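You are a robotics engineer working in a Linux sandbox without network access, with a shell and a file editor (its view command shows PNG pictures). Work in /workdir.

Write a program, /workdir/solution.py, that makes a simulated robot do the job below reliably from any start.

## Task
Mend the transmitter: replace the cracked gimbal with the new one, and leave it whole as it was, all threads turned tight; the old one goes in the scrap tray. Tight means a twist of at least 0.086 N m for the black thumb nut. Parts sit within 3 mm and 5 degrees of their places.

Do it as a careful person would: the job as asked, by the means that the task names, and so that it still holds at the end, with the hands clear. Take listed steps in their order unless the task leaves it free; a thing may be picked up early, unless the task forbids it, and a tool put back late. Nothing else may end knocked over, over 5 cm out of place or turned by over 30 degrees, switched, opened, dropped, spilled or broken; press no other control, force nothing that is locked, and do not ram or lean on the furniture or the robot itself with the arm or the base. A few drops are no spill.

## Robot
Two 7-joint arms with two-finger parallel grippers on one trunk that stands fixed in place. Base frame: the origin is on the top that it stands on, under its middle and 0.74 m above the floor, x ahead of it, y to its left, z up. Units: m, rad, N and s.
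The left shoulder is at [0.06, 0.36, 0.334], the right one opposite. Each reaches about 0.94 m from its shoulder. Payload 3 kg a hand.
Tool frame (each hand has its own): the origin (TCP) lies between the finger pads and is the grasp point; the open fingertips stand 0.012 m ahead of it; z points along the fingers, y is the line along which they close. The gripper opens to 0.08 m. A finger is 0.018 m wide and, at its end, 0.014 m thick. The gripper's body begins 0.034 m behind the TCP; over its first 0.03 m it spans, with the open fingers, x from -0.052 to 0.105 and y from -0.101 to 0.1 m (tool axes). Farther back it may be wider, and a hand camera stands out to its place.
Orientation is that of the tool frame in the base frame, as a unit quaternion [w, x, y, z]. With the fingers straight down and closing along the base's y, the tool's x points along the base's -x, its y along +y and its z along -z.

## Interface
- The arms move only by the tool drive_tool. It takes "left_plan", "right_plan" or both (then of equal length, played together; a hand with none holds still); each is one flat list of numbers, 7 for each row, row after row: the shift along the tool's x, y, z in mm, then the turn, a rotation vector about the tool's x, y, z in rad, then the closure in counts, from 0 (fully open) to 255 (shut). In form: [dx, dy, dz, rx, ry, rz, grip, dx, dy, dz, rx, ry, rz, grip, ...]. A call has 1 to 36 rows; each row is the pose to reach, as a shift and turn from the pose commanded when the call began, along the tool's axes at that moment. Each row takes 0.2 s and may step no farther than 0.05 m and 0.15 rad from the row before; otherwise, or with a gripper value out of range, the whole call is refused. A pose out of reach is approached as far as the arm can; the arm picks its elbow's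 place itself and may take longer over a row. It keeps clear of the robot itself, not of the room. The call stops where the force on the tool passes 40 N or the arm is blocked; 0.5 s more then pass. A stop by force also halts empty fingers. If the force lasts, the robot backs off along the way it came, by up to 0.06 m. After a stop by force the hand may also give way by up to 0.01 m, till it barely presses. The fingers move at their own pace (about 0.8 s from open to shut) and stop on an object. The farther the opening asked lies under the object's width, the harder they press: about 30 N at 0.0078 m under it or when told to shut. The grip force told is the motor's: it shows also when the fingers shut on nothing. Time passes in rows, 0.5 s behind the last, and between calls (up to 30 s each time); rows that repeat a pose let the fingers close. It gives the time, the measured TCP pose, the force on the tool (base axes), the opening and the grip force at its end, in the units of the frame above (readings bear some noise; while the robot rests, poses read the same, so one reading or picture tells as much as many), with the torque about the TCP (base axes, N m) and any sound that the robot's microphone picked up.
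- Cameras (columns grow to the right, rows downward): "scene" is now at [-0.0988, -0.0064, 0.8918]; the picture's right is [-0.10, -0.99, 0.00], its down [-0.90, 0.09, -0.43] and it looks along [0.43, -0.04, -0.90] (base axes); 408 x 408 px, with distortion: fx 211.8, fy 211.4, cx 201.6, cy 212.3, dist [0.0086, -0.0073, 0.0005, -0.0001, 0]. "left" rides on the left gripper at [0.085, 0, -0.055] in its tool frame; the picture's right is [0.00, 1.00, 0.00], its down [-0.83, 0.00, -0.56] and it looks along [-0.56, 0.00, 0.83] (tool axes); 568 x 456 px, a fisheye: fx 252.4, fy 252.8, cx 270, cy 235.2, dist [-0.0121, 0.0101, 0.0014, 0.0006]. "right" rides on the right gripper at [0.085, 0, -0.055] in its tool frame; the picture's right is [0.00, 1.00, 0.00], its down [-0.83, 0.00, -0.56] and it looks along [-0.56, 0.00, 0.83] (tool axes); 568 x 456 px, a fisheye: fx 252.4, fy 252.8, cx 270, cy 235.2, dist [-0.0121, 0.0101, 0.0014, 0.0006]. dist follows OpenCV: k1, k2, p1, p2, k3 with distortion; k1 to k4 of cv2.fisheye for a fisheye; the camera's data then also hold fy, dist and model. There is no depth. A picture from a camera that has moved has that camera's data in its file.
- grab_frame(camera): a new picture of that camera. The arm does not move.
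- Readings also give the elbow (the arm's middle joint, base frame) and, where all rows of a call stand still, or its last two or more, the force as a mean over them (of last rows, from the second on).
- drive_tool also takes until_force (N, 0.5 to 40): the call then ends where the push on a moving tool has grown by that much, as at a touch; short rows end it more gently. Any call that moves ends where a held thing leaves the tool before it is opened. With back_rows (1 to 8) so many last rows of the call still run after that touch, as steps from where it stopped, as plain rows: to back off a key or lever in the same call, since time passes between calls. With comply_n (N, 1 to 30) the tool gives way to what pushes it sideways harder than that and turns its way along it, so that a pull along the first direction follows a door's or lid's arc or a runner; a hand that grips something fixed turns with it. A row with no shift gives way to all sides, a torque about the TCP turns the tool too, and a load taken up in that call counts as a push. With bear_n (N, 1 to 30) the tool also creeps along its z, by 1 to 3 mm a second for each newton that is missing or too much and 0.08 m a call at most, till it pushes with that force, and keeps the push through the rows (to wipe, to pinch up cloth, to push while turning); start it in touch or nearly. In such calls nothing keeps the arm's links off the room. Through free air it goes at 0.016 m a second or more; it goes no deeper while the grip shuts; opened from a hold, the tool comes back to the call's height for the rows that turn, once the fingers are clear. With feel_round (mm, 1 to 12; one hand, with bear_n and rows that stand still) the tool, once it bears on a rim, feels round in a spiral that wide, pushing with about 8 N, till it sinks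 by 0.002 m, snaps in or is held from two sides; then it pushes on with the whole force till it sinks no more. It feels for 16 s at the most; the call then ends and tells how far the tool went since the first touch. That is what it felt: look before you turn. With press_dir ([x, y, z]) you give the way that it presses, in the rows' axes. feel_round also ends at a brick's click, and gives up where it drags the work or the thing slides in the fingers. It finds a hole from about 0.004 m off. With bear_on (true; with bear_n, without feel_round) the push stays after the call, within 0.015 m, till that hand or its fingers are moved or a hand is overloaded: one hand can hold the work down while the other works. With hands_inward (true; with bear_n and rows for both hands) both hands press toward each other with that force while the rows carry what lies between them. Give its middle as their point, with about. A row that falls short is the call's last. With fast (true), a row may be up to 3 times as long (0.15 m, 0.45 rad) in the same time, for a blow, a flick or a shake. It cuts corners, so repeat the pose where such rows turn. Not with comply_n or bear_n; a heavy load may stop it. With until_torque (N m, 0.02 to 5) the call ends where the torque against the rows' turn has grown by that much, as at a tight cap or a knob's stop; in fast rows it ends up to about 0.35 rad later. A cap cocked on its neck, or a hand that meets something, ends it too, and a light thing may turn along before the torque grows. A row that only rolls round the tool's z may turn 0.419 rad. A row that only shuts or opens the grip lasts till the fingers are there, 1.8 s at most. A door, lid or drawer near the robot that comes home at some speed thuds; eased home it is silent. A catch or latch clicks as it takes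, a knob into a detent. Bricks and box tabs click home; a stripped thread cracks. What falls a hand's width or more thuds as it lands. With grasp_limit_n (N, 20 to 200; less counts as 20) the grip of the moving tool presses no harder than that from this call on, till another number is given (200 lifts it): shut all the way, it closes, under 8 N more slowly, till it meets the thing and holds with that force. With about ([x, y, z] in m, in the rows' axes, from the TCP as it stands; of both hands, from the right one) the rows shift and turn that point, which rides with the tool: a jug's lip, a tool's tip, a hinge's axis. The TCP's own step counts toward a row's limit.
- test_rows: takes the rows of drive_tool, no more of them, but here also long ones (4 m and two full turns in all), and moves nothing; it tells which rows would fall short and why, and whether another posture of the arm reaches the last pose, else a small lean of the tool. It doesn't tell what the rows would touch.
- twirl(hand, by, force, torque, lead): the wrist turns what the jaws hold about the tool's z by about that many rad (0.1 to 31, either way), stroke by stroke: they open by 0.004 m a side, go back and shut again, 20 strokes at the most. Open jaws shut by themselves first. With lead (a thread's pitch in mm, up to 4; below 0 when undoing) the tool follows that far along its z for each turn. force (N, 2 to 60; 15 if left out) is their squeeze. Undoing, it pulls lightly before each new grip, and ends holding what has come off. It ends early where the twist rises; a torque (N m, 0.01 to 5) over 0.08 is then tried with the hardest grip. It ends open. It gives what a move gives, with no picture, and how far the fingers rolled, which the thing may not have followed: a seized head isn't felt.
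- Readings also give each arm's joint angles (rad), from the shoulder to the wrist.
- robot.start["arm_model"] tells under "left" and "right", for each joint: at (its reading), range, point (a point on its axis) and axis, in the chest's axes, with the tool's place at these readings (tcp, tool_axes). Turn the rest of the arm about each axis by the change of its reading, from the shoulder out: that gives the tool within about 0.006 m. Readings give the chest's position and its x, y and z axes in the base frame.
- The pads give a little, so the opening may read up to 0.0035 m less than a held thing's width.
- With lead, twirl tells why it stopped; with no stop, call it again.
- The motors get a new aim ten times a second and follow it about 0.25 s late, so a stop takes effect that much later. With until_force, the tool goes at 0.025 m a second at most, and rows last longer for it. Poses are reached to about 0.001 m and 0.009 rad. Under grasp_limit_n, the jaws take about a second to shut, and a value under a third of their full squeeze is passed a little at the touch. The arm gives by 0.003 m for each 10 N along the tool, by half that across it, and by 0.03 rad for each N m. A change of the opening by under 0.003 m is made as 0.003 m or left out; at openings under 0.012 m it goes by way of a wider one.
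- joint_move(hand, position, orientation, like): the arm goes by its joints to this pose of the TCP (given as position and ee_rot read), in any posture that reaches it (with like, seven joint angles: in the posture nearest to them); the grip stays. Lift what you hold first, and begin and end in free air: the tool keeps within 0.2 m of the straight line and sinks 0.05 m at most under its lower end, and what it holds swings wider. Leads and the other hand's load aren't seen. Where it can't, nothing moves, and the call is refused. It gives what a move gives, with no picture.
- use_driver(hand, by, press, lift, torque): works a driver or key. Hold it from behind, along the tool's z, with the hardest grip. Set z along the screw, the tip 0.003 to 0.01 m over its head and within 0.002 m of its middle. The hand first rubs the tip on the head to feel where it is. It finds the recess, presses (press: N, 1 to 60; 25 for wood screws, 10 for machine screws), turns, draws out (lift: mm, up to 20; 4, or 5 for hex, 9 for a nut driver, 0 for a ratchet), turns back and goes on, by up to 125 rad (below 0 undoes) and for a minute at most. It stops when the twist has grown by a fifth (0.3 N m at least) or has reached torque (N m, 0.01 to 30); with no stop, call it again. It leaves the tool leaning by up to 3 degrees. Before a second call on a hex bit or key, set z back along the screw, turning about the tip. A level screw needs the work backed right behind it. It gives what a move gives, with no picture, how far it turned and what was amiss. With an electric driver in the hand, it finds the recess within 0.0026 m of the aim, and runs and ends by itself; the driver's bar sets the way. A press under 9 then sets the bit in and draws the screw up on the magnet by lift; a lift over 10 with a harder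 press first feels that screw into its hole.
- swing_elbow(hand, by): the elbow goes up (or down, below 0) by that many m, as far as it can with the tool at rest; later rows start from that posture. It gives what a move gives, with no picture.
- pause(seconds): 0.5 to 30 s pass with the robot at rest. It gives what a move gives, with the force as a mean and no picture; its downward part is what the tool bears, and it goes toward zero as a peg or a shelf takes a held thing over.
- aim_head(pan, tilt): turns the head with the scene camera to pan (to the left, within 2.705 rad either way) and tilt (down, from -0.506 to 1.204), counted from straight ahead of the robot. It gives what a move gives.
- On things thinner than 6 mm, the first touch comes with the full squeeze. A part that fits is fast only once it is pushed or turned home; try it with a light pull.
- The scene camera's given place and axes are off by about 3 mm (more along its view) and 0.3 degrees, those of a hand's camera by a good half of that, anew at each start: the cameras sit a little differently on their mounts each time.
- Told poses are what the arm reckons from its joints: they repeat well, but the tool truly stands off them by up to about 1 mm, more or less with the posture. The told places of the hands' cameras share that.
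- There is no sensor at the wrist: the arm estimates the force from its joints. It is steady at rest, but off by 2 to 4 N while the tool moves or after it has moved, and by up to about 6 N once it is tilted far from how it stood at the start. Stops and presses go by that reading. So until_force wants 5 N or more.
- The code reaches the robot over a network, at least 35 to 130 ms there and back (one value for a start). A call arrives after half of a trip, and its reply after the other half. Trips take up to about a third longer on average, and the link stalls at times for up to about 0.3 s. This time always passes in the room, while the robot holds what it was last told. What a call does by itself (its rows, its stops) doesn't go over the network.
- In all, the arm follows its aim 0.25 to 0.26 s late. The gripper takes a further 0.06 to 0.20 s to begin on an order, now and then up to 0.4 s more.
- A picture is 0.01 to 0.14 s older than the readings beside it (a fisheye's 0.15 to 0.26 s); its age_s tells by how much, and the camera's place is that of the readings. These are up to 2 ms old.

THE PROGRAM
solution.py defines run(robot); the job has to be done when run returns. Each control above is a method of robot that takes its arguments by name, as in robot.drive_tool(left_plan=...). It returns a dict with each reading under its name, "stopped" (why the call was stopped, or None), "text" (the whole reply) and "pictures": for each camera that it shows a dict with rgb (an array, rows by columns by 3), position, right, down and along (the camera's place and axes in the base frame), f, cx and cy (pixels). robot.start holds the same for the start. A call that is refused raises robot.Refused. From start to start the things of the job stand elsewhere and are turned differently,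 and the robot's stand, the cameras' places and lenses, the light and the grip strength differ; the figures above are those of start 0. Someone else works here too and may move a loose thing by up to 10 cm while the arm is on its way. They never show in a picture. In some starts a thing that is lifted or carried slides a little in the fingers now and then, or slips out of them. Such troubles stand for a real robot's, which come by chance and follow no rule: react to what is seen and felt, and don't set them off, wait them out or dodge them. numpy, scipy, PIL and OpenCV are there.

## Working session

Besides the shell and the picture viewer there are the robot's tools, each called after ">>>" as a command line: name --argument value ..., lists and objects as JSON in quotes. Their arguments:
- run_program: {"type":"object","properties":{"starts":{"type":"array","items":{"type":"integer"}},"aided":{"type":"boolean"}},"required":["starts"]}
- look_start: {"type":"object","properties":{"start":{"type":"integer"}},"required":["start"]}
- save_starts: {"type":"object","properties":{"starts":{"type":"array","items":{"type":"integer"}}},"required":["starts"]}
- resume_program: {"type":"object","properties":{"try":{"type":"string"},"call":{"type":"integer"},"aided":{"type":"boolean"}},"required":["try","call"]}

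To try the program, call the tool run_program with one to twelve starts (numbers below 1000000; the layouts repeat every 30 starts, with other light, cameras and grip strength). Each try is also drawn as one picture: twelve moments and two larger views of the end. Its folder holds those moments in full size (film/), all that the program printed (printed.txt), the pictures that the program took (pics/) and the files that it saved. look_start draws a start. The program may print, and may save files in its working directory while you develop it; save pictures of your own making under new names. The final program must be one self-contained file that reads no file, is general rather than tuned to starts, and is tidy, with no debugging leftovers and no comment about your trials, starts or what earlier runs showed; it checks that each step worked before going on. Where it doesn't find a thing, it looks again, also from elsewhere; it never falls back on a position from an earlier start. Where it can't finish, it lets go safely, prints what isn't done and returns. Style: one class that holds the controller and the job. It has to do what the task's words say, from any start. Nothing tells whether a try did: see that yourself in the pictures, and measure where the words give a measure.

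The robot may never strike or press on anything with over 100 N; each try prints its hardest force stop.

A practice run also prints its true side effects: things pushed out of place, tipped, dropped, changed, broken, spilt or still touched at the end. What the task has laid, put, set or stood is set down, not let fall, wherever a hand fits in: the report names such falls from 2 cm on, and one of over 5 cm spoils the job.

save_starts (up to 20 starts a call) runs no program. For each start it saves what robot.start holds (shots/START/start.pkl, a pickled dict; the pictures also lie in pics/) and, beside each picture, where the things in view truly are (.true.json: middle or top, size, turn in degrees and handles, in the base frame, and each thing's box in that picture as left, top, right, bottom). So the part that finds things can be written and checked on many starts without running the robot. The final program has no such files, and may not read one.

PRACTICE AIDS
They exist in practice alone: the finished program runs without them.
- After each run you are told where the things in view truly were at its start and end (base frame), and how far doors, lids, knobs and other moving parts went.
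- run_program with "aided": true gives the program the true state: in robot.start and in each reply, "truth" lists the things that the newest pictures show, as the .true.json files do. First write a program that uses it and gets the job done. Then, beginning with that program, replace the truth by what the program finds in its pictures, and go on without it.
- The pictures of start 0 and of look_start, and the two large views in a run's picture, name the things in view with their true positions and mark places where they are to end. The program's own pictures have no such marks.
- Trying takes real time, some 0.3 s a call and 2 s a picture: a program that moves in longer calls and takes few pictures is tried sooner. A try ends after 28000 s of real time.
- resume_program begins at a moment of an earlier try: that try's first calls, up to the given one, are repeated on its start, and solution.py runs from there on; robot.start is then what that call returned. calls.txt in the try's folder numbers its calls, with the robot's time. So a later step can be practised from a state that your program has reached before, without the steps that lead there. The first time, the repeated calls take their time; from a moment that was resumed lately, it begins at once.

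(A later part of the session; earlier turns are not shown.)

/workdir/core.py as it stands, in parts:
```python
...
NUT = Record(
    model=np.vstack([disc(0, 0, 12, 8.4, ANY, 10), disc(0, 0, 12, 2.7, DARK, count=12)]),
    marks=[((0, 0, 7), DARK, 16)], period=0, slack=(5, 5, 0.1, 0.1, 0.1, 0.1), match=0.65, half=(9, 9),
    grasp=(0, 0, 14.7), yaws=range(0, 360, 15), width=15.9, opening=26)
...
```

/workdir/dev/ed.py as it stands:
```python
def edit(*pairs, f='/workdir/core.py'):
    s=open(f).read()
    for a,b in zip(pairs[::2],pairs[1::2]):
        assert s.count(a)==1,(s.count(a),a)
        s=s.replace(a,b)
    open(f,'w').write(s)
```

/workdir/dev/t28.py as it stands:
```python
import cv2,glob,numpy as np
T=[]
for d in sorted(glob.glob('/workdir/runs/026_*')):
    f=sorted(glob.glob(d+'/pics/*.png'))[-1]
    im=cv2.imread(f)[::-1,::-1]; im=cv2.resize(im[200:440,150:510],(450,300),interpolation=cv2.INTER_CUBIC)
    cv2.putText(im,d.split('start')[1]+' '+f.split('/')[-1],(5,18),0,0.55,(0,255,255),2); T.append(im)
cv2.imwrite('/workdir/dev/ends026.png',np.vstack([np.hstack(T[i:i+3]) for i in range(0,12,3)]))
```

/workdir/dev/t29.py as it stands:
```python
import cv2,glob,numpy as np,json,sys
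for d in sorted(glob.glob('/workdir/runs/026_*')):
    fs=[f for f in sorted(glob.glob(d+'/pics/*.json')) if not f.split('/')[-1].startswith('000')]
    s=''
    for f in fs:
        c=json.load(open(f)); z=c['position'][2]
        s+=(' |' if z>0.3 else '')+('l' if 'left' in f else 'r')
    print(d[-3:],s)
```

>>> resume_program --try "026_start358" --call 316

```text
start 358: the program ran to its end; ended at 460 s after 102 calls; force stops 0; side effects: none; picture: runs/029_start358/film.png
truly, at the start (base frame, m): new gimbal middle [0.224, -0.034, 0.042], turned -127.0 degrees; right gimbal middle [0.278, 0.134, 0.048], turned -90.0 degrees; gimbal clamp middle [0.278, 0.18, 0.053], turned -90.0 degrees; white face shell middle [0.27, 0.18, 0.05], turned -90.0 degrees; black thumb nut middle [0.226, 0.246, 0.058], turned -90.0 degrees; black thumb nut middle [0.226, 0.114, 0.058], turned -90.0 degrees; cracked gimbal middle [0.278, 0.226, 0.048], turned -90.0 degrees; scrap tray top [0.336, -0.06, 0.014], turned 90.0 degrees; transmitter leaflet middle [0.584, 0.072, 0.133], turned -94.0 degrees; blue pack lid middle [0.327, 0.585, 0.017], turned -90.0 degrees; orange fuse middle [0.397, 0.595, 0.02], turned -90.0 degrees; grey cell spacer middle [0.24, 0.585, 0.01], turned -90.0 degrees; scrap tray middle [0.336, -0.06, 0.024], turned -90.0 degrees; transmitter lower shell middle [0.284, 0.18, 0.036], turned -90.0 degrees; green repair board middle [0.315, 0.18, 0.01], turned -90.0 degrees; gold thumb nut middle [0.342, 0.708, 0.006], turned -90.0 degrees
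truly, at the end (base frame, m): new gimbal middle [0.278, 0.227, 0.048], turned -90.0 degrees; right gimbal middle [0.278, 0.134, 0.048], turned -90.0 degrees; gimbal clamp middle [0.278, 0.181, 0.053], turned -90.0 degrees; white face shell middle [0.345, 0.387, 0.026], turned -91.0 degrees; black thumb nut middle [0.4, 0.09, 0.016], turned 24.0 degrees; black thumb nut middle [0.4, 0.036, 0.016], turned 112.0 degrees; cracked gimbal middle [0.336, -0.06, 0.046], turned -90.0 degrees; scrap tray top [0.336, -0.06, 0.014], turned 90.0 degrees; transmitter lower shell middle [0.284, 0.18, 0.036], turned -90.0 degrees; green repair board middle [0.315, 0.18, 0.01], turned -90.0 degrees; scrap tray middle [0.336, -0.06, 0.024], turned -90.0 degrees; orange fuse middle [0.397, 0.595, 0.02], turned -90.0 degrees; transmitter leaflet middle [0.584, 0.072, 0.133], turned -94.0 degrees; blue pack lid middle [0.327, 0.585, 0.017], turned -90.0 degrees; battery pack leaflet middle [0.553, 0.77, 0.133], turned -90.0 degrees; gold thumb nut middle [0.392, 0.708, 0.006], turned -90.0 degrees
1 [347 -14   0   0] 
1 [349  40   0   0] 
1 [283 326   0   0] 
1 [353 160   0   0] 
0 [203 313   3   0] [212 130   0   0] se)
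0 [ 203  313 -177    0] [212 130 180   0] se)
1 [212 130   0   0] [212 130   0   0] 
0 [203 313   3   0] es)
0 [ 203  313 -177    0] se)
0 [203 313   3  12] se)
0 [203 313   3 -12] es)
0 [ 203  313 -177  -12] es)
0 [ 203  313 -177   12] se)
0 [203 313   3  24] se)
0 [203 313   3 -24] es)
0 [ 203  313 -177  -24] es)
0 [ 203  313 -177   24] se)
other
0 [221 318  -3   0] [212 130   0   0] se)
0 [221 318 177   0] [212 130 180   0] se)
0 [221 318  -3   0] es)
1 [221 318 177   0] 
0 [221 318  -3  12] se)
0 [221 318  -3 -12] es)
0 [221 318 177 -12] se)
1 [221 318 177  12] 
0 [221 318  -3  24] se)
0 [221 318  -3 -24] es)
0 [221 318 177 -24] es)
1 [221 318 177  24] 
0 [283 326 180   0] se)
0 [305 338 180   0] se)
0 [279 308 -90   0] se)
0 [285 334 -90   0] se)
0 [295 288 -90   0] se)
1 [283 330  90   0] 
0 [283 330 -90   0] se)
1 [285 356  90   0] 
0 [285 356 -90   0] se)
1 [279 304  90   0] 
0 [279 304 -90   0] se)
1 [283 326   0   0] 
1 [309 326   0   0] 
0 [309 326 180   0] se)
1 [283 328   0   0] 
0 [283 328 180   0] se)
1 [307 320   0   0] 
0 [307 320 180   0] se)
1 [325 338   0   0] 
0 [325 338 180   0] se)
0 [283 326 180  12] se)
0 [305 338 180  12] se)
0 [279 308 -90   0] se)
0 [285 334 -90   0] se)
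0 [295 288 -90   0] se)
1 [283 330  90   0] 
1 [285 356  90   0] 
1 [283 304  90   0] 
0 [283 304 -90   0] se)
1 [283 326   0 -12] 
1 [309 326   0 -12] 
1 [283 328   0 -12] 
1 [307 320   0 -12] 
1 [325 338   0 -12] 
0 [283 326 180  24] se)
0 [279 308 -90   0] se)
0 [285 334 -90   0] es)
0 [295 288 -90   0] se)
1 [285 334  90   0] 
0 [285 334 -90   0] se)
1 [285 360  90   0] 
0 [285 360 -90   0] se)
0 [283 326   0 -24] es)
1 [309 326   0 -24] 
0 [283 328   0 -24] es)
1 [307 320   0 -24] 
1 [325 338   0 -24] 
0 [283 330 -90   0] [212 130   0   0] se)
0 [283 330  90   0] [212 130 180   0] se)
0 [283 330 -90   0] se)
1 [283 330  90   0] 
0 [283 330 -90   0] se)
0 [283 330 -90   0] se)
1 [283 330  90   0] 
1 [283 330  90   0] 
0 [283 330 -90   0] se)
0 [283 330 -90   0] es)
0 [283 330  90   0] es)
1 [283 330  90   0] 
0 [283 326 180 -12] se)
0 [305 338 180 -12] se)
0 [279 308 -90   0] se)
0 [285 334 -90   0] se)
0 [295 288 -90   0] se)
1 [283 330  90   0] 
1 [285 356  90   0] 
1 [279 304  90   0] 
1 [283 326   0  12] 
1 [309 326   0  12] 
1 [283 328   0  12] 
1 [307 320   0  12] 
1 [325 338   0  12] 
other
```

```bash
cd /workdir/dev && python - <<'EOF'
from ed import edit
edit('''        kind, options = part.kind, []
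        for yaw, pitch in product(kind.yaws''','''        kind, options = part.kind, []
        overlap = 7 if kind is NUT and goal is None else 3  # the hand's outline is drawn generously
        for yaw, pitch in product(kind.yaws''','            if room > -3:','            if room > -overlap:')
EOF
cd .. && cp core.py solution.py && cp core.py dev/core_030.py && python -c "import solution" && awk 'length>120' solution.py; grep -n "free_spot\|usable_grips\|spot_aside\|stopover" solution.py | cut -c1-140; sed -n '/def set_held_aside/,/def lies_at/p' solution.py
```

```text
592:    def usable_grips(self, part, source, goal=None):
625:    def free_spot(self, part, grips, sides, tried=()):
648:    def spot_aside(self, part):
649:        spot = self.free_spot(part, [pose(*part.kind.grasp)], [self.side])
654:    def stopover(self, part, goal):
657:        anew = [pose(*NUT.grasp)] if part.kind is NUT else list(islice(self.usable_grips(part, goal, goal), 1))
659:            for grip in self.usable_grips(part, part.pose):
660:                spot = self.free_spot(part, [grip, *further_grips], sides)
760:            tried.append(self.free_spot(self.held, [self.grip], [self.side], tried))
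776:            grip = next(self.usable_grips(part, part.pose, goal), None)
781:            grip, spot = self.stopover(part, goal)
873:            spot, stroke = self.spot_aside(nut), self.stroke_at(self.seat_of(nut))
890:            spot = self.spot_aside(part)
    def set_held_aside(self):
        """Put the held part on the board so that it can be gripped anew."""
        tried = []
        while len(tried) < 3 and self.check_hold():
            tried.append(self.free_spot(self.held, [self.grip], [self.side], tried))
            if tried[-1] is None:
                break
            if self.set_down(lambda: tried[-1]):
                return
        self.give_up_hold()

    def fetch(self, part, goal, preview=False):
        """Get a part into a hand that can bring it to the goal, by way of a spot on the board if need be.

        With preview, the hand first looks at the lower shell from over the goal, where the part will hide it.
        """
        sides = sorted(SIGNS, key=lambda side: (self.strain(side, part.pose), self.strain(side, goal),
                                                side != self.side))
        for side in sides:
            self.use_arm(side)
            grip = next(self.usable_grips(part, part.pose, goal), None)
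            if grip is not None:
                if preview and self.travel(raised(goal @ grip)):
                    self.track(self.look(), self.case)
                return self.take(part, grip)
            grip, spot = self.stopover(part, goal)
            if grip is not None:
                if self.take(part, grip):
                    self.set_down(lambda: spot)
                return False
        raise RuntimeError(f"the {part.name} is out of reach")

    def lies_at(self, part, goal, within):
```

>>> run_program --starts '[388,365,366,367,371,372,373,376,377,378,379,384]'

```text
start 388: the program ran to its end; ended at 780 s after 501 calls; force stops 0; side effects: none; picture: runs/030_start388/film.png
truly, at the start (base frame, m): new gimbal middle [0.224, -0.034, 0.042], turned -127.0 degrees; right gimbal middle [0.278, 0.134, 0.048], turned -90.0 degrees; gimbal clamp middle [0.278, 0.18, 0.053], turned -90.0 degrees; white face shell middle [0.27, 0.18, 0.05], turned -90.0 degrees; black thumb nut middle [0.226, 0.246, 0.058], turned -90.0 degrees; black thumb nut middle [0.226, 0.114, 0.058], turned -90.0 degrees; cracked gimbal middle [0.278, 0.226, 0.048], turned -90.0 degrees; scrap tray top [0.336, -0.06, 0.014], turned 90.0 degrees; transmitter leaflet middle [0.584, 0.072, 0.133], turned -94.0 degrees; orange fuse middle [0.397, 0.595, 0.02], turned -90.0 degrees; blue pack lid middle [0.327, 0.585, 0.017], turned -90.0 degrees; battery pack leaflet middle [0.553, 0.77, 0.133], turned -90.0 degrees; gold thumb nut middle [0.392, 0.708, 0.006], turned -90.0 degrees; gold thumb nut middle [0.342, 0.708, 0.006], turned -90.0 degrees; grey cell spacer middle [0.24, 0.585, 0.01], turned -90.0 degrees; copper bus plate middle [0.36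, 0.777, 0.006], turned -90.0 degrees
truly, at the end (base frame, m): new gimbal middle [0.277, 0.228, 0.048], turned -90.0 degrees; right gimbal middle [0.277, 0.136, 0.048], turned -90.0 degrees; gimbal clamp middle [0.277, 0.182, 0.053], turned -90.0 degrees; white face shell middle [0.269, 0.182, 0.05], turned -90.0 degrees; black thumb nut middle [0.225, 0.247, 0.058], turned 78.0 degrees; black thumb nut middle [0.225, 0.115, 0.058], turned 84.0 degrees; cracked gimbal middle [0.337, -0.06, 0.046], turned -90.0 degrees; scrap tray top [0.336, -0.06, 0.014], turned 90.0 degrees; orange fuse middle [0.397, 0.595, 0.02], turned -90.0 degrees; blue pack lid middle [0.327, 0.585, 0.017], turned -90.0 degrees; battery pack leaflet middle [0.553, 0.77, 0.133], turned -90.0 degrees; gold thumb nut middle [0.392, 0.708, 0.006], turned -90.0 degrees; gold thumb nut middle [0.342, 0.708, 0.006], turned -90.0 degrees; orange t-shirt middle [0.183, -0.572, 0.04], its own corners (two of the hem, then the upper outer ends) [[0.193, -0.454, 0.002], [0.202, -0.583, 0.002], [0.08, -0.471, 0.002], [0.254, -0.499, 0.001]], the middle of its top edge [0.16, -0.706, 0.005], 13% lying open; grey cell spacer middle [0.24, 0.585, 0.01], turned -90.0 degrees; copper bus plate middle [0.36, 0.777, 0.006], turned -90.0 degrees
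The transmitter is mended and the cracked gimbal is in the scrap tray.

start 365: the program ran to its end; ended at 748 s after 430 calls; force stops 0; side effects: none; picture: runs/030_start365/film.png
truly, at the start (base frame, m): new gimbal middle [0.175, -0.222, 0.038], turned 20.0 degrees; right gimbal middle [0.278, -0.066, 0.048], turned -90.0 degrees; white face shell middle [0.27, -0.02, 0.05], turned -90.0 degrees; black thumb nut middle [0.226, 0.046, 0.058], turned -90.0 degrees; black thumb nut middle [0.226, -0.086, 0.058], turned -90.0 degrees; cracked gimbal middle [0.278, 0.026, 0.048], turned -90.0 degrees; scrap tray top [0.336, -0.26, 0.014], turned 90.0 degrees; transmitter leaflet middle [0.576, -0.052, 0.133], turned -95.0 degrees; scrap tray middle [0.336, -0.26, 0.024], turned -90.0 degrees
truly, at the end (base frame, m): new gimbal middle [0.277, 0.025, 0.048], turned -90.0 degrees; right gimbal middle [0.277, -0.066, 0.048], turned -90.0 degrees; gimbal clamp middle [0.276, -0.021, 0.053], turned -90.0 degrees; white face shell middle [0.269, -0.02, 0.05], turned -90.0 degrees; black thumb nut middle [0.225, 0.046, 0.058], turned 80.0 degrees; black thumb nut middle [0.225, -0.086, 0.058], turned 85.0 degrees; cracked gimbal middle [0.337, -0.259, 0.046], turned -90.0 degrees; scrap tray top [0.336, -0.26, 0.014], turned 90.0 degrees; battery pack leaflet middle [0.553, 0.57, 0.133], turned -90.0 degrees; gold thumb nut middle [0.392, 0.508, 0.006], turned -90.0 degrees; copper bus plate middle [0.36, 0.577, 0.006], turned -90.0 degrees; gold thumb nut middle [0.342, 0.508, 0.006], turned -90.0 degrees; orange fuse middle [0.397, 0.395, 0.02], turned -90.0 degrees; cell holder middle [0.26, 0.57, 0.055], turned -90.0 degrees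; copper bus plate middle [0.36, 0.653, 0.006], turned -90.0 degrees; blue pack lid middle [0.327, 0.385, 0.017], turned -90.0 degrees
The transmitter is mended and the cracked gimbal is in the scrap tray.

start 366: the program ran to its end; ended at 813 s after 487 calls; force stops 0; side effects: none; picture: runs/030_start366/film.png
truly, at the start (base frame, m): new gimbal middle [0.182, 0.179, 0.042], turned 128.0 degrees; right gimbal middle [0.228, -0.016, 0.048], turned -90.0 degrees; gimbal clamp middle [0.228, 0.03, 0.053], turned -90.0 degrees; white face shell middle [0.22, 0.03, 0.05], turned -90.0 degrees; black thumb nut middle [0.176, 0.096, 0.058], turned -90.0 degrees; black thumb nut middle [0.176, -0.036, 0.058], turned -90.0 degrees; cracked gimbal middle [0.228, 0.076, 0.048], turned -90.0 degrees; scrap tray top [0.286, -0.21, 0.014], turned 90.0 degrees; transmitter leaflet middle [0.533, 0.085, 0.133], turned -94.0 degrees; orange fuse middle [0.347, 0.445, 0.02], turned -90.0 degrees; scrap tray middle [0.286, -0.21, 0.024], turned -90.0 degrees; blue pack lid middle [0.277, 0.435, 0.017], turned -90.0 degrees; battery pack leaflet middle [0.504, 0.62, 0.133], turned -90.0 degrees; gold thumb nut middle [0.342, 0.558, 0.006], turned -90.0 degrees
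truly, at the end (base frame, m): new gimbal middle [0.228, 0.076, 0.048], turned -90.0 degrees; right gimbal middle [0.228, -0.017, 0.048], turned -91.0 degrees; gimbal clamp middle [0.229, 0.03, 0.053], turned -91.0 degrees; white face shell middle [0.22, 0.03, 0.05], turned -90.0 degrees; black thumb nut middle [0.176, 0.096, 0.058], turned 83.0 degrees; black thumb nut middle [0.175, -0.036, 0.058], turned 83.0 degrees; cracked gimbal middle [0.286, -0.21, 0.046], turned -91.0 degrees; scrap tray top [0.286, -0.21, 0.014], turned 90.0 degrees; battery pack leaflet middle [0.504, 0.62, 0.133], turned -90.0 degrees; orange fuse middle [0.347, 0.445, 0.02], turned -90.0 degrees; gold thumb nut middle [0.342, 0.558, 0.006], turned -90.0 degrees; gold thumb nut middle [0.292, 0.558, 0.006], turned -90.0 degrees; copper bus plate middle [0.31, 0.627, 0.006], turned -90.0 degrees; blue pack lid middle [0.277, 0.435, 0.017], turned -90.0 degrees; copper bus plate middle [0.31, 0.703, 0.006], turned -90.0 degrees; cell holder middle [0.21, 0.62, 0.055], turned -90.0 degrees
The transmitter is mended and the cracked gimbal is in the scrap tray.

start 367: the program ran to its end; ended at 727 s after 396 calls; force stops 0; side effects: none; picture: runs/030_start367/film.png
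truly, at the start (base frame, m): new gimbal middle [0.179, -0.198, 0.039], turned 170.0 degrees; right gimbal middle [0.278, -0.066, 0.048], turned -90.0 degrees; gimbal clamp middle [0.278, -0.02, 0.053], turned -90.0 degrees; white face shell middle [0.27, -0.02, 0.05], turned -90.0 degrees; black thumb nut middle [0.226, 0.046, 0.058], turned -90.0 degrees; black thumb nut middle [0.226, -0.086, 0.058], turned -90.0 degrees; cracked gimbal middle [0.278, 0.026, 0.048], turned -90.0 degrees; scrap tray top [0.336, -0.26, 0.014], turned 90.0 degrees; transmitter leaflet middle [0.591, 0.018, 0.133], turned -85.0 degrees; scrap tray middle [0.336, -0.26, 0.024], turned -90.0 degrees; green repair board middle [0.315, -0.02, 0.01], turned -90.0 degrees; transmitter lower shell middle [0.284, -0.02, 0.036], turned -90.0 degrees; orange fuse middle [0.397, 0.395, 0.02], turned -90.0 degrees
truly, at the end (base frame, m): new gimbal middle [0.276, 0.025, 0.048], turned -90.0 degrees; right gimbal middle [0.277, -0.067, 0.048], turned -90.0 degrees; gimbal clamp middle [0.276, -0.022, 0.053], turned -90.0 degrees; white face shell middle [0.268, -0.022, 0.05], turned -90.0 degrees; black thumb nut middle [0.225, 0.045, 0.058], turned 82.0 degrees; black thumb nut middle [0.225, -0.087, 0.058], turned 86.0 degrees; cracked gimbal middle [0.336, -0.26, 0.046], turned -90.0 degrees; scrap tray top [0.336, -0.26, 0.014], turned 90.0 degrees; battery pack leaflet middle [0.553, 0.57, 0.133], turned -90.0 degrees; gold thumb nut middle [0.392, 0.508, 0.006], turned -90.0 degrees; copper bus plate middle [0.36, 0.577, 0.006], turned -90.0 degrees; gold thumb nut middle [0.342, 0.508, 0.006], turned -90.0 degrees; orange fuse middle [0.397, 0.395, 0.02], turned -90.0 degrees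; cell holder middle [0.26, 0.57, 0.055], turned -90.0 degrees; copper bus plate middle [0.36, 0.653, 0.006], turned -90.0 degrees; blue pack lid middle [0.327, 0.385, 0.017], turned -90.0 degrees
The transmitter is mended and the cracked gimbal is in the scrap tray.

start 371: the program ran to its end; ended at 761 s after 409 calls; force stops 0; side effects: none; picture: runs/030_start371/film.png
truly, at the start (base frame, m): new gimbal middle [0.208, -0.108, 0.042], turned -4.0 degrees; right gimbal middle [0.278, 0.034, 0.048], turned -90.0 degrees; gimbal clamp middle [0.278, 0.08, 0.053], turned -90.0 degrees; white face shell middle [0.27, 0.08, 0.05], turned -90.0 degrees; black thumb nut middle [0.226, 0.146, 0.058], turned -90.0 degrees; black thumb nut middle [0.226, 0.014, 0.058], turned -90.0 degrees; cracked gimbal middle [0.278, 0.126, 0.048], turned -90.0 degrees; scrap tray top [0.336, -0.16, 0.014], turned 90.0 degrees; transmitter leaflet middle [0.581, 0.1, 0.133], turned -98.0 degrees; scrap tray middle [0.336, -0.16, 0.024], turned -90.0 degrees; green repair board middle [0.315, 0.08, 0.01], turned -90.0 degrees; transmitter lower shell middle [0.284, 0.08, 0.036], turned -90.0 degrees; orange fuse middle [0.397, 0.495, 0.02], turned -90.0 degrees; blue pack lid middle [0.327, 0.485, 0.017], turned -90.0 degrees
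truly, at the end (base frame, m): new gimbal middle [0.277, 0.125, 0.048], turned -90.0 degrees; right gimbal middle [0.277, 0.033, 0.048], turned -90.0 degrees; gimbal clamp middle [0.277, 0.078, 0.053], turned -90.0 degrees; white face shell middle [0.269, 0.079, 0.05], turned -90.0 degrees; black thumb nut middle [0.225, 0.145, 0.058], turned 51.0 degrees; black thumb nut middle [0.225, 0.013, 0.058], turned 85.0 degrees; cracked gimbal middle [0.337, -0.161, 0.046], turned -90.0 degrees; scrap tray top [0.336, -0.16, 0.014], turned 90.0 degrees; battery pack leaflet middle [0.554, 0.67, 0.133], turned -90.0 degrees; orange fuse middle [0.397, 0.495, 0.02], turned -90.0 degrees; gold thumb nut middle [0.392, 0.608, 0.006], turned -90.0 degrees; blue pack lid middle [0.327, 0.485, 0.017], turned -90.0 degrees; gold thumb nut middle [0.342, 0.608, 0.006], turned -90.0 degrees; copper bus plate middle [0.36, 0.677, 0.006], turned -90.0 degrees; cell holder middle [0.26, 0.67, 0.055], turned -90.0 degrees; grey cell spacer middle [0.24, 0.485, 0.01], turned -90.0 degrees
The transmitter is mended and the cracked gimbal is in the scrap tray.

start 372: the program ran to its end; ended at 702 s after 394 calls; force stops 0; side effects: none; picture: runs/030_start372/film.png
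truly, at the start (base frame, m): new gimbal middle [0.237, -0.121, 0.042], turned -134.0 degrees; right gimbal middle [0.278, 0.034, 0.048], turned -90.0 degrees; gimbal clamp middle [0.278, 0.08, 0.053], turned -90.0 degrees; white face shell middle [0.27, 0.08, 0.05], turned -90.0 degrees; black thumb nut middle [0.226, 0.146, 0.058], turned -90.0 degrees; black thumb nut middle [0.226, 0.014, 0.058], turned -90.0 degrees; cracked gimbal middle [0.278, 0.126, 0.048], turned -90.0 degrees; scrap tray top [0.336, -0.16, 0.014], turned 90.0 degrees; transmitter leaflet middle [0.594, -0.008, 0.133], turned -95.0 degrees; orange fuse middle [0.397, 0.495, 0.02], turned -90.0 degrees; blue pack lid middle [0.327, 0.485, 0.017], turned -90.0 degrees; green repair board middle [0.315, 0.08, 0.01], turned -90.0 degrees; transmitter lower shell middle [0.284, 0.08, 0.036], turned -90.0 degrees; scrap tray middle [0.336, -0.16, 0.024], turned -90.0 degrees; grey cell spacer middle [0.24, 0.485, 0.01], turned -90.0 degrees; gold thumb nut middle [0.392, 0.608, 0.006], turned -90.0 degrees
truly, at the end (base frame, m): new gimbal middle [0.277, 0.125, 0.048], turned -90.0 degrees; right gimbal middle [0.277, 0.033, 0.048], turned -90.0 degrees; gimbal clamp middle [0.277, 0.078, 0.053], turned -90.0 degrees; white face shell middle [0.269, 0.08, 0.05], turned -90.0 degrees; black thumb nut middle [0.225, 0.145, 0.058], turned 82.0 degrees; black thumb nut middle [0.225, 0.013, 0.058], turned 82.0 degrees; cracked gimbal middle [0.336, -0.161, 0.046], turned -90.0 degrees; scrap tray top [0.336, -0.16, 0.014], turned 90.0 degrees; battery pack leaflet middle [0.553, 0.67, 0.133], turned -90.0 degrees; orange fuse middle [0.397, 0.495, 0.02], turned -90.0 degrees; gold thumb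 nut middle [0.392, 0.608, 0.006], turned -90.0 degrees; blue pack lid middle [0.327, 0.485, 0.017], turned -90.0 degrees; gold thumb nut middle [0.342, 0.608, 0.006], turned -90.0 degrees; copper bus plate middle [0.36, 0.677, 0.006], turned -90.0 degrees; cell holder middle [0.26, 0.67, 0.055], turned -90.0 degrees; grey cell spacer middle [0.24, 0.485, 0.01], turned -90.0 degrees
The transmitter is mended and the cracked gimbal is in the scrap tray.

start 373: the program ran to its end; ended at 791 s after 466 calls; force stops 0; side effects: none; picture: runs/030_start373/film.png
truly, at the start (base frame, m): new gimbal middle [0.155, -0.038, 0.042], turned -102.0 degrees; right gimbal middle [0.228, 0.084, 0.048], turned -90.0 degrees; gimbal clamp middle [0.228, 0.13, 0.053], turned -90.0 degrees; white face shell middle [0.22, 0.13, 0.05], turned -90.0 degrees; black thumb nut middle [0.176, 0.196, 0.058], turned -90.0 degrees; black thumb nut middle [0.176, 0.064, 0.058], turned -90.0 degrees; cracked gimbal middle [0.228, 0.176, 0.048], turned -90.0 degrees; scrap tray top [0.286, -0.11, 0.014], turned 90.0 degrees; transmitter leaflet middle [0.527, 0.067, 0.133], turned -83.0 degrees; orange fuse middle [0.347, 0.545, 0.02], turned -90.0 degrees; battery pack leaflet middle [0.504, 0.72, 0.133], turned -90.0 degrees; blue pack lid middle [0.277, 0.535, 0.017], turned -90.0 degrees; gold thumb nut middle [0.342, 0.658, 0.006], turned -90.0 degrees; scrap tray middle [0.286, -0.11, 0.024], turned -90.0 degrees; gold thumb nut middle [0.292, 0.658, 0.006], turned -90.0 degrees; grey cell spacer middle [0.19, 0.535, 0.01], turned -90.0 degrees
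truly, at the end (base frame, m): new gimbal middle [0.227, 0.177, 0.048], turned -90.0 degrees; right gimbal middle [0.227, 0.084, 0.048], turned -90.0 degrees; gimbal clamp middle [0.227, 0.131, 0.053], turned -90.0 degrees; white face shell middle [0.219, 0.131, 0.05], turned -91.0 degrees; black thumb nut middle [0.175, 0.197, 0.058], turned 62.0 degrees; black thumb nut middle [0.175, 0.065, 0.058], turned 85.0 degrees; cracked gimbal middle [0.286, -0.111, 0.046], turned -90.0 degrees; scrap tray top [0.286, -0.11, 0.014], turned 90.0 degrees; battery pack leaflet middle [0.504, 0.72, 0.133], turned -90.0 degrees; orange fuse middle [0.347, 0.545, 0.02], turned -90.0 degrees; blue pack lid middle [0.277, 0.535, 0.017], turned -90.0 degrees; gold thumb nut middle [0.342, 0.658, 0.006], turned -90.0 degrees; gold thumb nut middle [0.292, 0.658, 0.006], turned -90.0 degrees; copper bus plate middle [0.31, 0.727, 0.006], turned -90.0 degrees; grey cell spacer middle [0.19, 0.535, 0.01], turned -90.0 degrees; orange t-shirt middle [0.133, -0.622, 0.04], its own corners (two of the hem, then the upper outer ends) [[0.143, -0.505, 0.002], [0.152, -0.633, 0.002], [0.029, -0.521, 0.002], [0.204, -0.549, 0.001]], the middle of its top edge [0.109, -0.756, 0.005], 13% lying open
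The transmitter is mended and the cracked gimbal is in the scrap tray.

start 376: the program ran to its end; ended at 687 s after 380 calls; force stops 0; side effects: none; picture: runs/030_start376/film.png
truly, at the start (base frame, m): new gimbal middle [0.22, -0.06, 0.042], turned -42.0 degrees; right gimbal middle [0.278, 0.084, 0.048], turned -90.0 degrees; gimbal clamp middle [0.278, 0.13, 0.053], turned -90.0 degrees; white face shell middle [0.27, 0.13, 0.05], turned -90.0 degrees; black thumb nut middle [0.226, 0.196, 0.058], turned -90.0 degrees; black thumb nut middle [0.226, 0.064, 0.058], turned -90.0 degrees; cracked gimbal middle [0.278, 0.176, 0.048], turned -90.0 degrees; scrap tray top [0.336, -0.11, 0.014], turned 90.0 degrees; transmitter leaflet middle [0.591, 0.076, 0.133], turned -85.0 degrees; orange fuse middle [0.397, 0.545, 0.02], turned -90.0 degrees; blue pack lid middle [0.327, 0.535, 0.017], turned -90.0 degrees; battery pack leaflet middle [0.553, 0.72, 0.133], turned -90.0 degrees; gold thumb nut middle [0.392, 0.658, 0.006], turned -90.0 degrees; grey cell spacer middle [0.24, 0.535, 0.01], turned -90.0 degrees; gold thumb nut middle [0.342, 0.658, 0.006], turned -90.0 degrees; scrap tray middle [0.336, -0.11, 0.024], turned -90.0 degrees
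truly, at the end (base frame, m): new gimbal middle [0.277, 0.176, 0.048], turned -90.0 degrees; right gimbal middle [0.277, 0.084, 0.048], turned -90.0 degrees; gimbal clamp middle [0.277, 0.131, 0.053], turned -91.0 degrees; white face shell middle [0.268, 0.131, 0.05], turned -90.0 degrees; black thumb nut middle [0.225, 0.196, 0.058], turned 85.0 degrees; black thumb nut middle [0.225, 0.064, 0.058], turned 85.0 degrees; cracked gimbal middle [0.337, -0.111, 0.046], turned -90.0 degrees; scrap tray top [0.336, -0.11, 0.014], turned 90.0 degrees; orange fuse middle [0.397, 0.545, 0.02], turned -90.0 degrees; battery pack leaflet middle [0.553, 0.72, 0.133], turned -90.0 degrees; blue pack lid middle [0.327, 0.535, 0.017], turned -90.0 degrees; gold thumb nut middle [0.392, 0.658, 0.006], turned -90.0 degrees; gold thumb nut middle [0.342, 0.658, 0.006], turned -90.0 degrees; grey cell spacer middle [0.24, 0.535, 0.01], turned -90.0 degrees; orange t-shirt middle [0.183, -0.622, 0.04], its own corners (two of the hem, then the upper outer ends) [[0.193, -0.504, 0.002], [0.202, -0.633, 0.002], [0.08, -0.521, 0.002], [0.254, -0.549, 0.001]], the middle of its top edge [0.16, -0.756, 0.005], 13% lying open; copper bus plate middle [0.36, 0.727, 0.006], turned -90.0 degrees
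The transmitter is mended and the cracked gimbal is in the scrap tray.

start 377: the program ran to its end; ended at 719 s after 385 calls; force stops 0; side effects: none; picture: runs/030_start377/film.png
truly, at the start (base frame, m): new gimbal middle [0.212, -0.09, 0.042], turned 21.0 degrees; right gimbal middle [0.278, 0.034, 0.048], turned -90.0 degrees; gimbal clamp middle [0.278, 0.08, 0.053], turned -90.0 degrees; white face shell middle [0.27, 0.08, 0.05], turned -90.0 degrees; black thumb nut middle [0.226, 0.146, 0.058], turned -90.0 degrees; black thumb nut middle [0.226, 0.014, 0.058], turned -90.0 degrees; cracked gimbal middle [0.278, 0.126, 0.048], turned -90.0 degrees; scrap tray top [0.336, -0.16, 0.014], turned 90.0 degrees; transmitter leaflet middle [0.587, 0.091, 0.133], turned -89.0 degrees; orange fuse middle [0.397, 0.495, 0.02], turned -90.0 degrees; scrap tray middle [0.336, -0.16, 0.024], turned -90.0 degrees; blue pack lid middle [0.327, 0.485, 0.017], turned -90.0 degrees; green repair board middle [0.315, 0.08, 0.01], turned -90.0 degrees; battery pack leaflet middle [0.554, 0.67, 0.133], turned -90.0 degrees; grey cell spacer middle [0.24, 0.485, 0.01], turned -90.0 degrees; gold thumb nut middle [0.392, 0.608, 0.006], turned -90.0 degrees
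truly, at the end (base frame, m): new gimbal middle [0.279, 0.126, 0.048], turned -90.0 degrees; right gimbal middle [0.279, 0.034, 0.048], turned -90.0 degrees; gimbal clamp middle [0.278, 0.081, 0.053], turned -90.0 degrees; white face shell middle [0.271, 0.08, 0.05], turned -90.0 degrees; black thumb nut middle [0.227, 0.146, 0.058], turned 83.0 degrees; black thumb nut middle [0.226, 0.014, 0.058], turned 82.0 degrees; cracked gimbal middle [0.337, -0.161, 0.046], turned -90.0 degrees; scrap tray top [0.336, -0.16, 0.014], turned 90.0 degrees; battery pack leaflet middle [0.554, 0.67, 0.133], turned -90.0 degrees; orange fuse middle [0.397, 0.495, 0.02], turned -90.0 degrees; gold thumb nut middle [0.392, 0.608, 0.006], turned -90.0 degrees; blue pack lid middle [0.327, 0.485, 0.017], turned -90.0 degrees; gold thumb nut middle [0.342, 0.608, 0.006], turned -90.0 degrees; copper bus plate middle [0.36, 0.677, 0.006], turned -90.0 degrees; cell holder middle [0.26, 0.67, 0.055], turned -90.0 degrees; grey cell spacer middle [0.24, 0.485, 0.01], turned -90.0 degrees
The transmitter is mended and the cracked gimbal is in the scrap tray.

start 378: the program ran to its end; ended at 708 s after 395 calls; force stops 0; side effects: none; picture: runs/030_start378/film.png
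truly, at the start (base frame, m): new gimbal middle [0.201, -0.142, 0.042], turned 90.0 degrees; right gimbal middle [0.278, 0.034, 0.048], turned -90.0 degrees; gimbal clamp middle [0.278, 0.08, 0.053], turned -90.0 degrees; white face shell middle [0.27, 0.08, 0.05], turned -90.0 degrees; black thumb nut middle [0.226, 0.146, 0.058], turned -90.0 degrees; black thumb nut middle [0.226, 0.014, 0.058], turned -90.0 degrees; cracked gimbal middle [0.278, 0.126, 0.048], turned -90.0 degrees; scrap tray top [0.336, -0.16, 0.014], turned 90.0 degrees; transmitter leaflet middle [0.572, 0.154, 0.133], turned -91.0 degrees; scrap tray middle [0.336, -0.16, 0.024], turned -90.0 degrees; orange fuse middle [0.397, 0.495, 0.02], turned -90.0 degrees; blue pack lid middle [0.327, 0.485, 0.017], turned -90.0 degrees; battery pack leaflet middle [0.553, 0.67, 0.133], turned -90.0 degrees
truly, at the end (base frame, m): new gimbal middle [0.278, 0.125, 0.048], turned -91.0 degrees; right gimbal middle [0.277, 0.034, 0.048], turned -90.0 degrees; gimbal clamp middle [0.277, 0.079, 0.053], turned -90.0 degrees; white face shell middle [0.27, 0.08, 0.05], turned -90.0 degrees; black thumb nut middle [0.226, 0.146, 0.058], turned 79.0 degrees; black thumb nut middle [0.225, 0.014, 0.058], turned 84.0 degrees; cracked gimbal middle [0.336, -0.161, 0.046], turned -90.0 degrees; scrap tray top [0.336, -0.16, 0.014], turned 90.0 degrees; battery pack leaflet middle [0.553, 0.67, 0.133], turned -90.0 degrees; orange fuse middle [0.397, 0.495, 0.02], turned -90.0 degrees; gold thumb nut middle [0.392, 0.608, 0.006], turned -90.0 degrees; blue pack lid middle [0.327, 0.485, 0.017], turned -90.0 degrees; gold thumb nut middle [0.342, 0.608, 0.006], turned -90.0 degrees; copper bus plate middle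 [0.36, 0.677, 0.006], turned -90.0 degrees; cell holder middle [0.26, 0.67, 0.055], turned -90.0 degrees; grey cell spacer middle [0.24, 0.485, 0.01], turned -90.0 degrees
The transmitter is mended and the cracked gimbal is in the scrap tray.

start 379: the program ran to its end; ended at 762 s after 429 calls; force stops 0; side effects: none; picture: runs/030_start379/film.png
truly, at the start (base frame, m): new gimbal middle [0.151, -0.191, 0.042], turned -54.0 degrees; right gimbal middle [0.228, -0.016, 0.048], turned -90.0 degrees; white face shell middle [0.22, 0.03, 0.05], turned -90.0 degrees; black thumb nut middle [0.176, 0.096, 0.058], turned -90.0 degrees; black thumb nut middle [0.176, -0.036, 0.058], turned -90.0 degrees; cracked gimbal middle [0.228, 0.076, 0.048], turned -90.0 degrees; scrap tray top [0.286, -0.21, 0.014], turned 90.0 degrees; transmitter leaflet middle [0.548, 0.034, 0.133], turned -95.0 degrees; scrap tray middle [0.286, -0.21, 0.024], turned -90.0 degrees; green repair board middle [0.265, 0.03, 0.01], turned -90.0 degrees
truly, at the end (base frame, m): new gimbal middle [0.229, 0.076, 0.048], turned -91.0 degrees; right gimbal middle [0.227, -0.016, 0.048], turned -91.0 degrees; gimbal clamp middle [0.227, 0.03, 0.053], turned -91.0 degrees; white face shell middle [0.22, 0.031, 0.05], turned -91.0 degrees; black thumb nut middle [0.177, 0.097, 0.058], turned 82.0 degrees; black thumb nut middle [0.175, -0.035, 0.058], turned 84.0 degrees; cracked gimbal middle [0.287, -0.21, 0.046], turned -90.0 degrees; scrap tray top [0.286, -0.21, 0.014], turned 90.0 degrees; battery pack leaflet middle [0.504, 0.62, 0.133], turned -90.0 degrees; orange fuse middle [0.347, 0.445, 0.02], turned -90.0 degrees; gold thumb nut middle [0.342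, 0.558, 0.006], turned -90.0 degrees; gold thumb nut middle [0.292, 0.558, 0.006], turned -90.0 degrees; copper bus plate middle [0.31, 0.627, 0.006], turned -90.0 degrees; blue pack lid middle [0.277, 0.435, 0.017], turned -90.0 degrees; copper bus plate middle [0.31, 0.703, 0.006], turned -90.0 degrees; cell holder middle [0.21, 0.62, 0.055], turned -90.0 degrees
The transmitter is mended and the cracked gimbal is in the scrap tray.

start 384: the program ran to its end; ended at 723 s after 397 calls; force stops 0; side effects: none; picture: runs/030_start384/film.png
truly, at the start (base frame, m): new gimbal middle [0.217, -0.183, 0.042], turned 143.0 degrees; right gimbal middle [0.278, -0.016, 0.048], turned -90.0 degrees; gimbal clamp middle [0.278, 0.03, 0.053], turned -90.0 degrees; white face shell middle [0.27, 0.03, 0.05], turned -90.0 degrees; black thumb nut middle [0.226, 0.096, 0.058], turned -90.0 degrees; black thumb nut middle [0.226, -0.036, 0.058], turned -90.0 degrees; cracked gimbal middle [0.278, 0.076, 0.048], turned -90.0 degrees; scrap tray top [0.336, -0.21, 0.014], turned 90.0 degrees; transmitter leaflet middle [0.579, 0.097, 0.133], turned -83.0 degrees; scrap tray middle [0.336, -0.21, 0.024], turned -90.0 degrees; green repair board middle [0.315, 0.03, 0.01], turned -90.0 degrees; transmitter lower shell middle [0.284, 0.03, 0.036], turned -90.0 degrees; orange fuse middle [0.397, 0.445, 0.02], turned -90.0 degrees; blue pack lid middle [0.327, 0.435, 0.017], turned -90.0 degrees
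truly, at the end (base frame, m): new gimbal middle [0.277, 0.076, 0.048], turned -90.0 degrees; right gimbal middle [0.277, -0.016, 0.048], turned -90.0 degrees; gimbal clamp middle [0.276, 0.03, 0.053], turned -90.0 degrees; white face shell middle [0.268, 0.031, 0.05], turned -90.0 degrees; black thumb nut middle [0.225, 0.096, 0.058], turned 82.0 degrees; black thumb nut middle [0.225, -0.036, 0.058], turned 86.0 degrees; cracked gimbal middle [0.336, -0.212, 0.046], turned -90.0 degrees; scrap tray top [0.336, -0.21, 0.014], turned 90.0 degrees; battery pack leaflet middle [0.554, 0.62, 0.133], turned -90.0 degrees; orange fuse middle [0.397, 0.445, 0.02], turned -90.0 degrees; gold thumb nut middle [0.392, 0.558, 0.006], turned -90.0 degrees; gold thumb nut middle [0.342, 0.558, 0.006], turned -90.0 degrees; copper bus plate middle [0.36, 0.627, 0.006], turned -90.0 degrees; blue pack lid middle [0.327, 0.435, 0.017], turned -90.0 degrees; cell holder middle [0.26, 0.62, 0.055], turned -90.0 degrees; copper bus plate middle [0.36, 0.703, 0.006], turned -90.0 degrees
The transmitter is mended and the cracked gimbal is in the scrap tray.
```

```bash
cd /workdir && cmp core.py solution.py && echo same; wc solution.py; ls runs | tail -15; cd dev && sed -i 's/026/030/g' t28.py t29.py && python t28.py && python t29.py
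```

```text
same
  960  6001 49088 solution.py
027_start358
028_start358
029_start358
030_start365
030_start366
030_start367
030_start371
030_start372
030_start373
030_start376
030_start377
030_start378
030_start379
030_start384
030_start388
365  |r |rr |rrrrr |rrrrrr |rrrrrr |rrrrrr |r |llllll |lllll |lllllllll |lllllllll |l |rrrrrrrr |rrrrrr |rrrrrr |r
366  |r |rr |rrrrr |rrrrrr |rrrrrr |rrrrrr |r |llllll |l |rr |rrrrr |rrrrrrrrr |rrrrrrrrr |rrrrrrrr |rrrrrr |rrrrrrr |r
367  |r |rr |rrrrr |rrrrrr |rrrrrr |rrrrrr |r |llllll |lllllllll |lllllllll |l |rrrrrrrr |rrrrrr |rrrrrr |r
371  |r |rr |rrrrrr |rrrrrr |rrrrrr |rrrrrr |rrrrrr |r |lllllllll |lllllllll |l |rrrrrrrr |rrrrrr |rrr |rrrrrr |r
372  |r |rr |rrrrr |rrrrrr |rrrrrr |rrrrrr |rrrrrr |r |lllllllll |lllllllll |l |rrrrrrrr |rrrrrr |rrrrrr |r
373  |r |rr |rrrrr |rrrrrr |rrrrrr |rrrrrr |rrrrrr |rrrrrrrrr |rrrrrrrrr |rrrrrrrr |rrrrrr |rrrrrrr |r
376  |r |rr |rrrrr |rrrrrr |rrrrrr |rrrrrr |rrrrrr |rrrrrrrrr |rrrrrrrrr |rrrrrrrr |rrrrrr |rrrrrr |r
377  |r |rr |rrrrr |rrrrrr |rrrrrr |rrrrrr |rrrrrr |rrrrrrrrr |rrrrrrrrr |rrrrrrrr |rrrrrrr |rrrrrr |r
378  |r |rr |rrrrr |rrrrrr |rrrrrr |rrrrrr |rrrrrr |r |lllllllll |lllllllll |l |rrrrrrrr |rrrrrr |rrrrrr |r
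379  |r |rr |rrrrr |rrrrrr |rrrrrr |rrrrrr |r |llllll |lllllllll |lllllllll |l |rrrrrrrr |rrrrrr |rrrrrr |r
384  |r |rr |rrrrr |rrrrrr |rrrrrr |rrrrrr |rrrrrr |r |lllllllll |lllllllll |l |rrrrrrrr |rrrrrr |rrrrrr |r
388  |r |rr |rrrrr |rrrrr |rrrrrr |rrrrrr |rrrrrr |rrrrrr |rrrrrrrrr |rrrrrrrrr |rrrrrrrr |rrrrrr |rrrrrrrr |r
```

```bash
cd /workdir && for d in runs/030_*; do [ -d "$d" ] && { echo "== $d"; cat $d/printed.txt | head -10; }; done
```

```text
== runs/030_start365
The transmitter is mended and the cracked gimbal is in the scrap tray.
== runs/030_start366
The transmitter is mended and the cracked gimbal is in the scrap tray.
== runs/030_start367
The transmitter is mended and the cracked gimbal is in the scrap tray.
== runs/030_start371
The transmitter is mended and the cracked gimbal is in the scrap tray.
== runs/030_start372
The transmitter is mended and the cracked gimbal is in the scrap tray.
== runs/030_start373
The transmitter is mended and the cracked gimbal is in the scrap tray.
== runs/030_start376
The transmitter is mended and the cracked gimbal is in the scrap tray.
== runs/030_start377
The transmitter is mended and the cracked gimbal is in the scrap tray.
== runs/030_start378
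The transmitter is mended and the cracked gimbal is in the scrap tray.
== runs/030_start379
The transmitter is mended and the cracked gimbal is in the scrap tray.
== runs/030_start384
The transmitter is mended and the cracked gimbal is in the scrap tray.
== runs/030_start388
The transmitter is mended and the cracked gimbal is in the scrap tray.
```

View /workdir/dev/ends030.png

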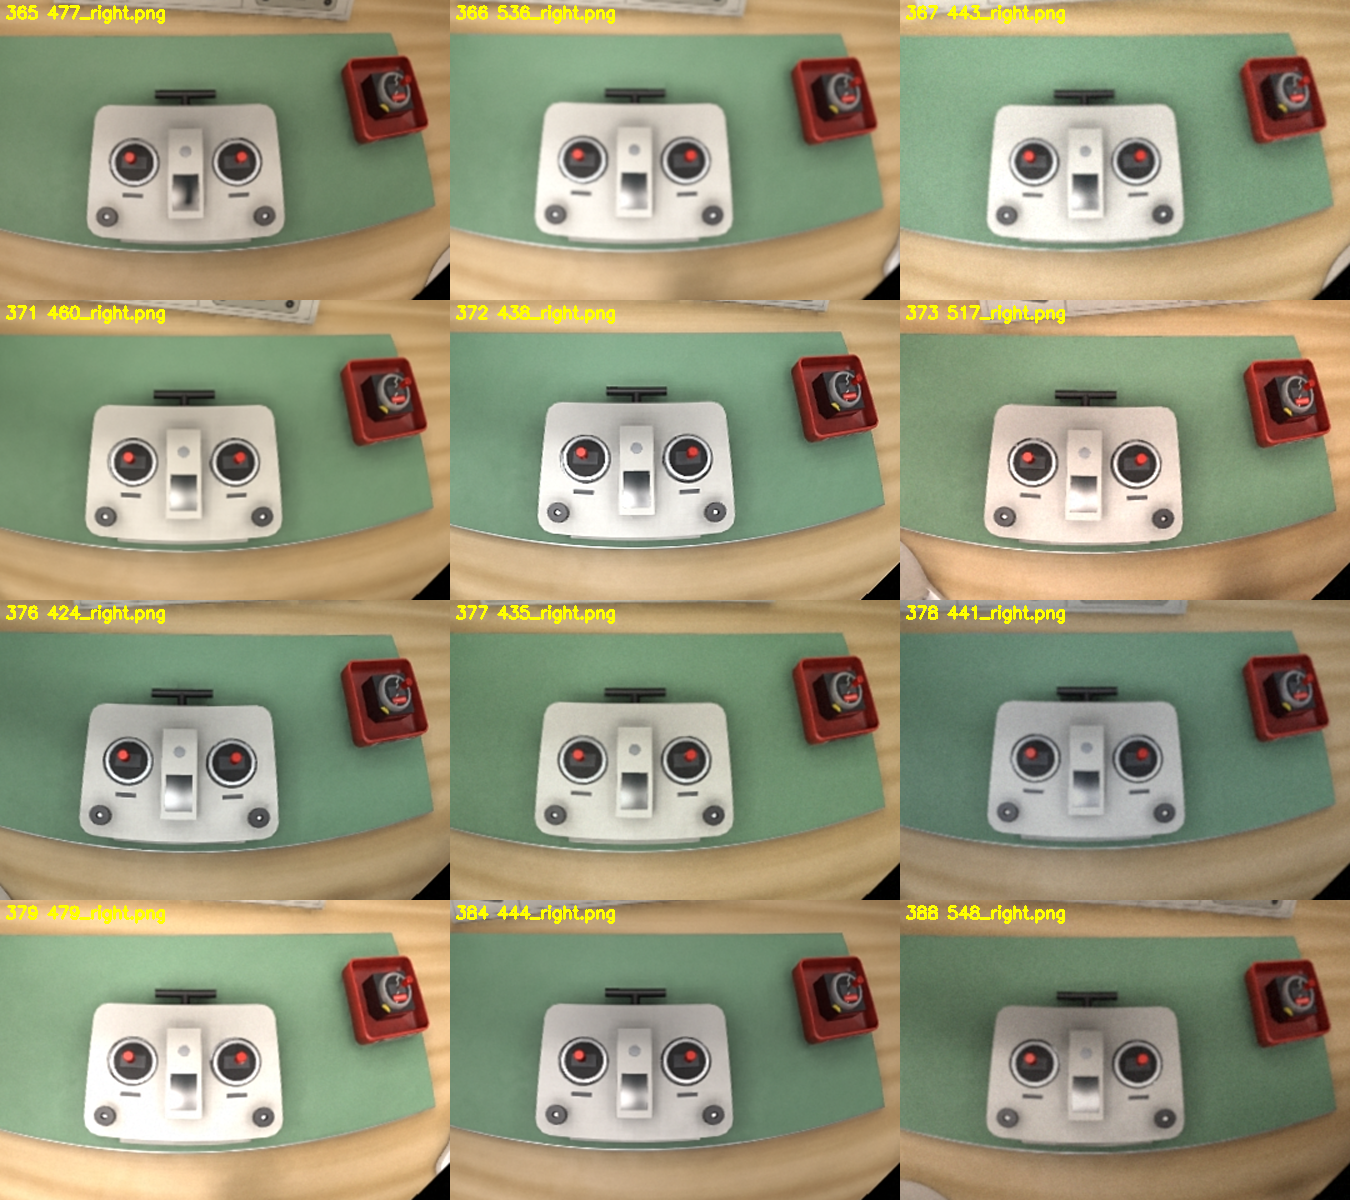

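```bash
cd /workdir/dev && cat t41.py; for s in 371 388 366 373 377; do echo $s; ls ../runs/030_start$s/pics | grep png | wc -l; done; cat pl.py
```

```text
import cv2,glob,numpy as np,json,sys
T=[]
for a in sys.argv[1:]:
    d,r=a.split(':'); lo,hi=map(int,r.split('-'))
    for f in sorted(glob.glob(f'/workdir/runs/{d}/pics/*.png')):
        k=int(f.split('/')[-1].split('_')[0])
        if lo<=k<=hi:
            im=cv2.resize(cv2.imread(f)[::-1,::-1],(300,241),interpolation=cv2.INTER_AREA)
            cv2.putText(im,d[9:]+' '+f.split('/')[-1][:5],(5,16),0,0.5,(0,0,255),2); T.append(im)
n=5; T+=[0*T[0]]*(-len(T)%n)
cv2.imwrite('/workdir/dev/o.png',np.vstack([np.hstack(T[i:i+n]) for i in range(0,len(T),n)]))
371
80
388
81
366
84
373
75
377
75
import glob,json,sys,numpy as np
for f in sorted(glob.glob(f'/workdir/runs/{sys.argv[1]}/pics/*.json')):
    if int(f.split('/')[-1].split('_')[0])>=int(sys.argv[2]):
        c=json.load(open(f)); print(f.split('/')[-1][:5],*[round(1000*v) for v in c['position']],'y%d'%np.degrees(np.arctan2(c['along'][1],c['along'][0])),end=' | ')
print()
```

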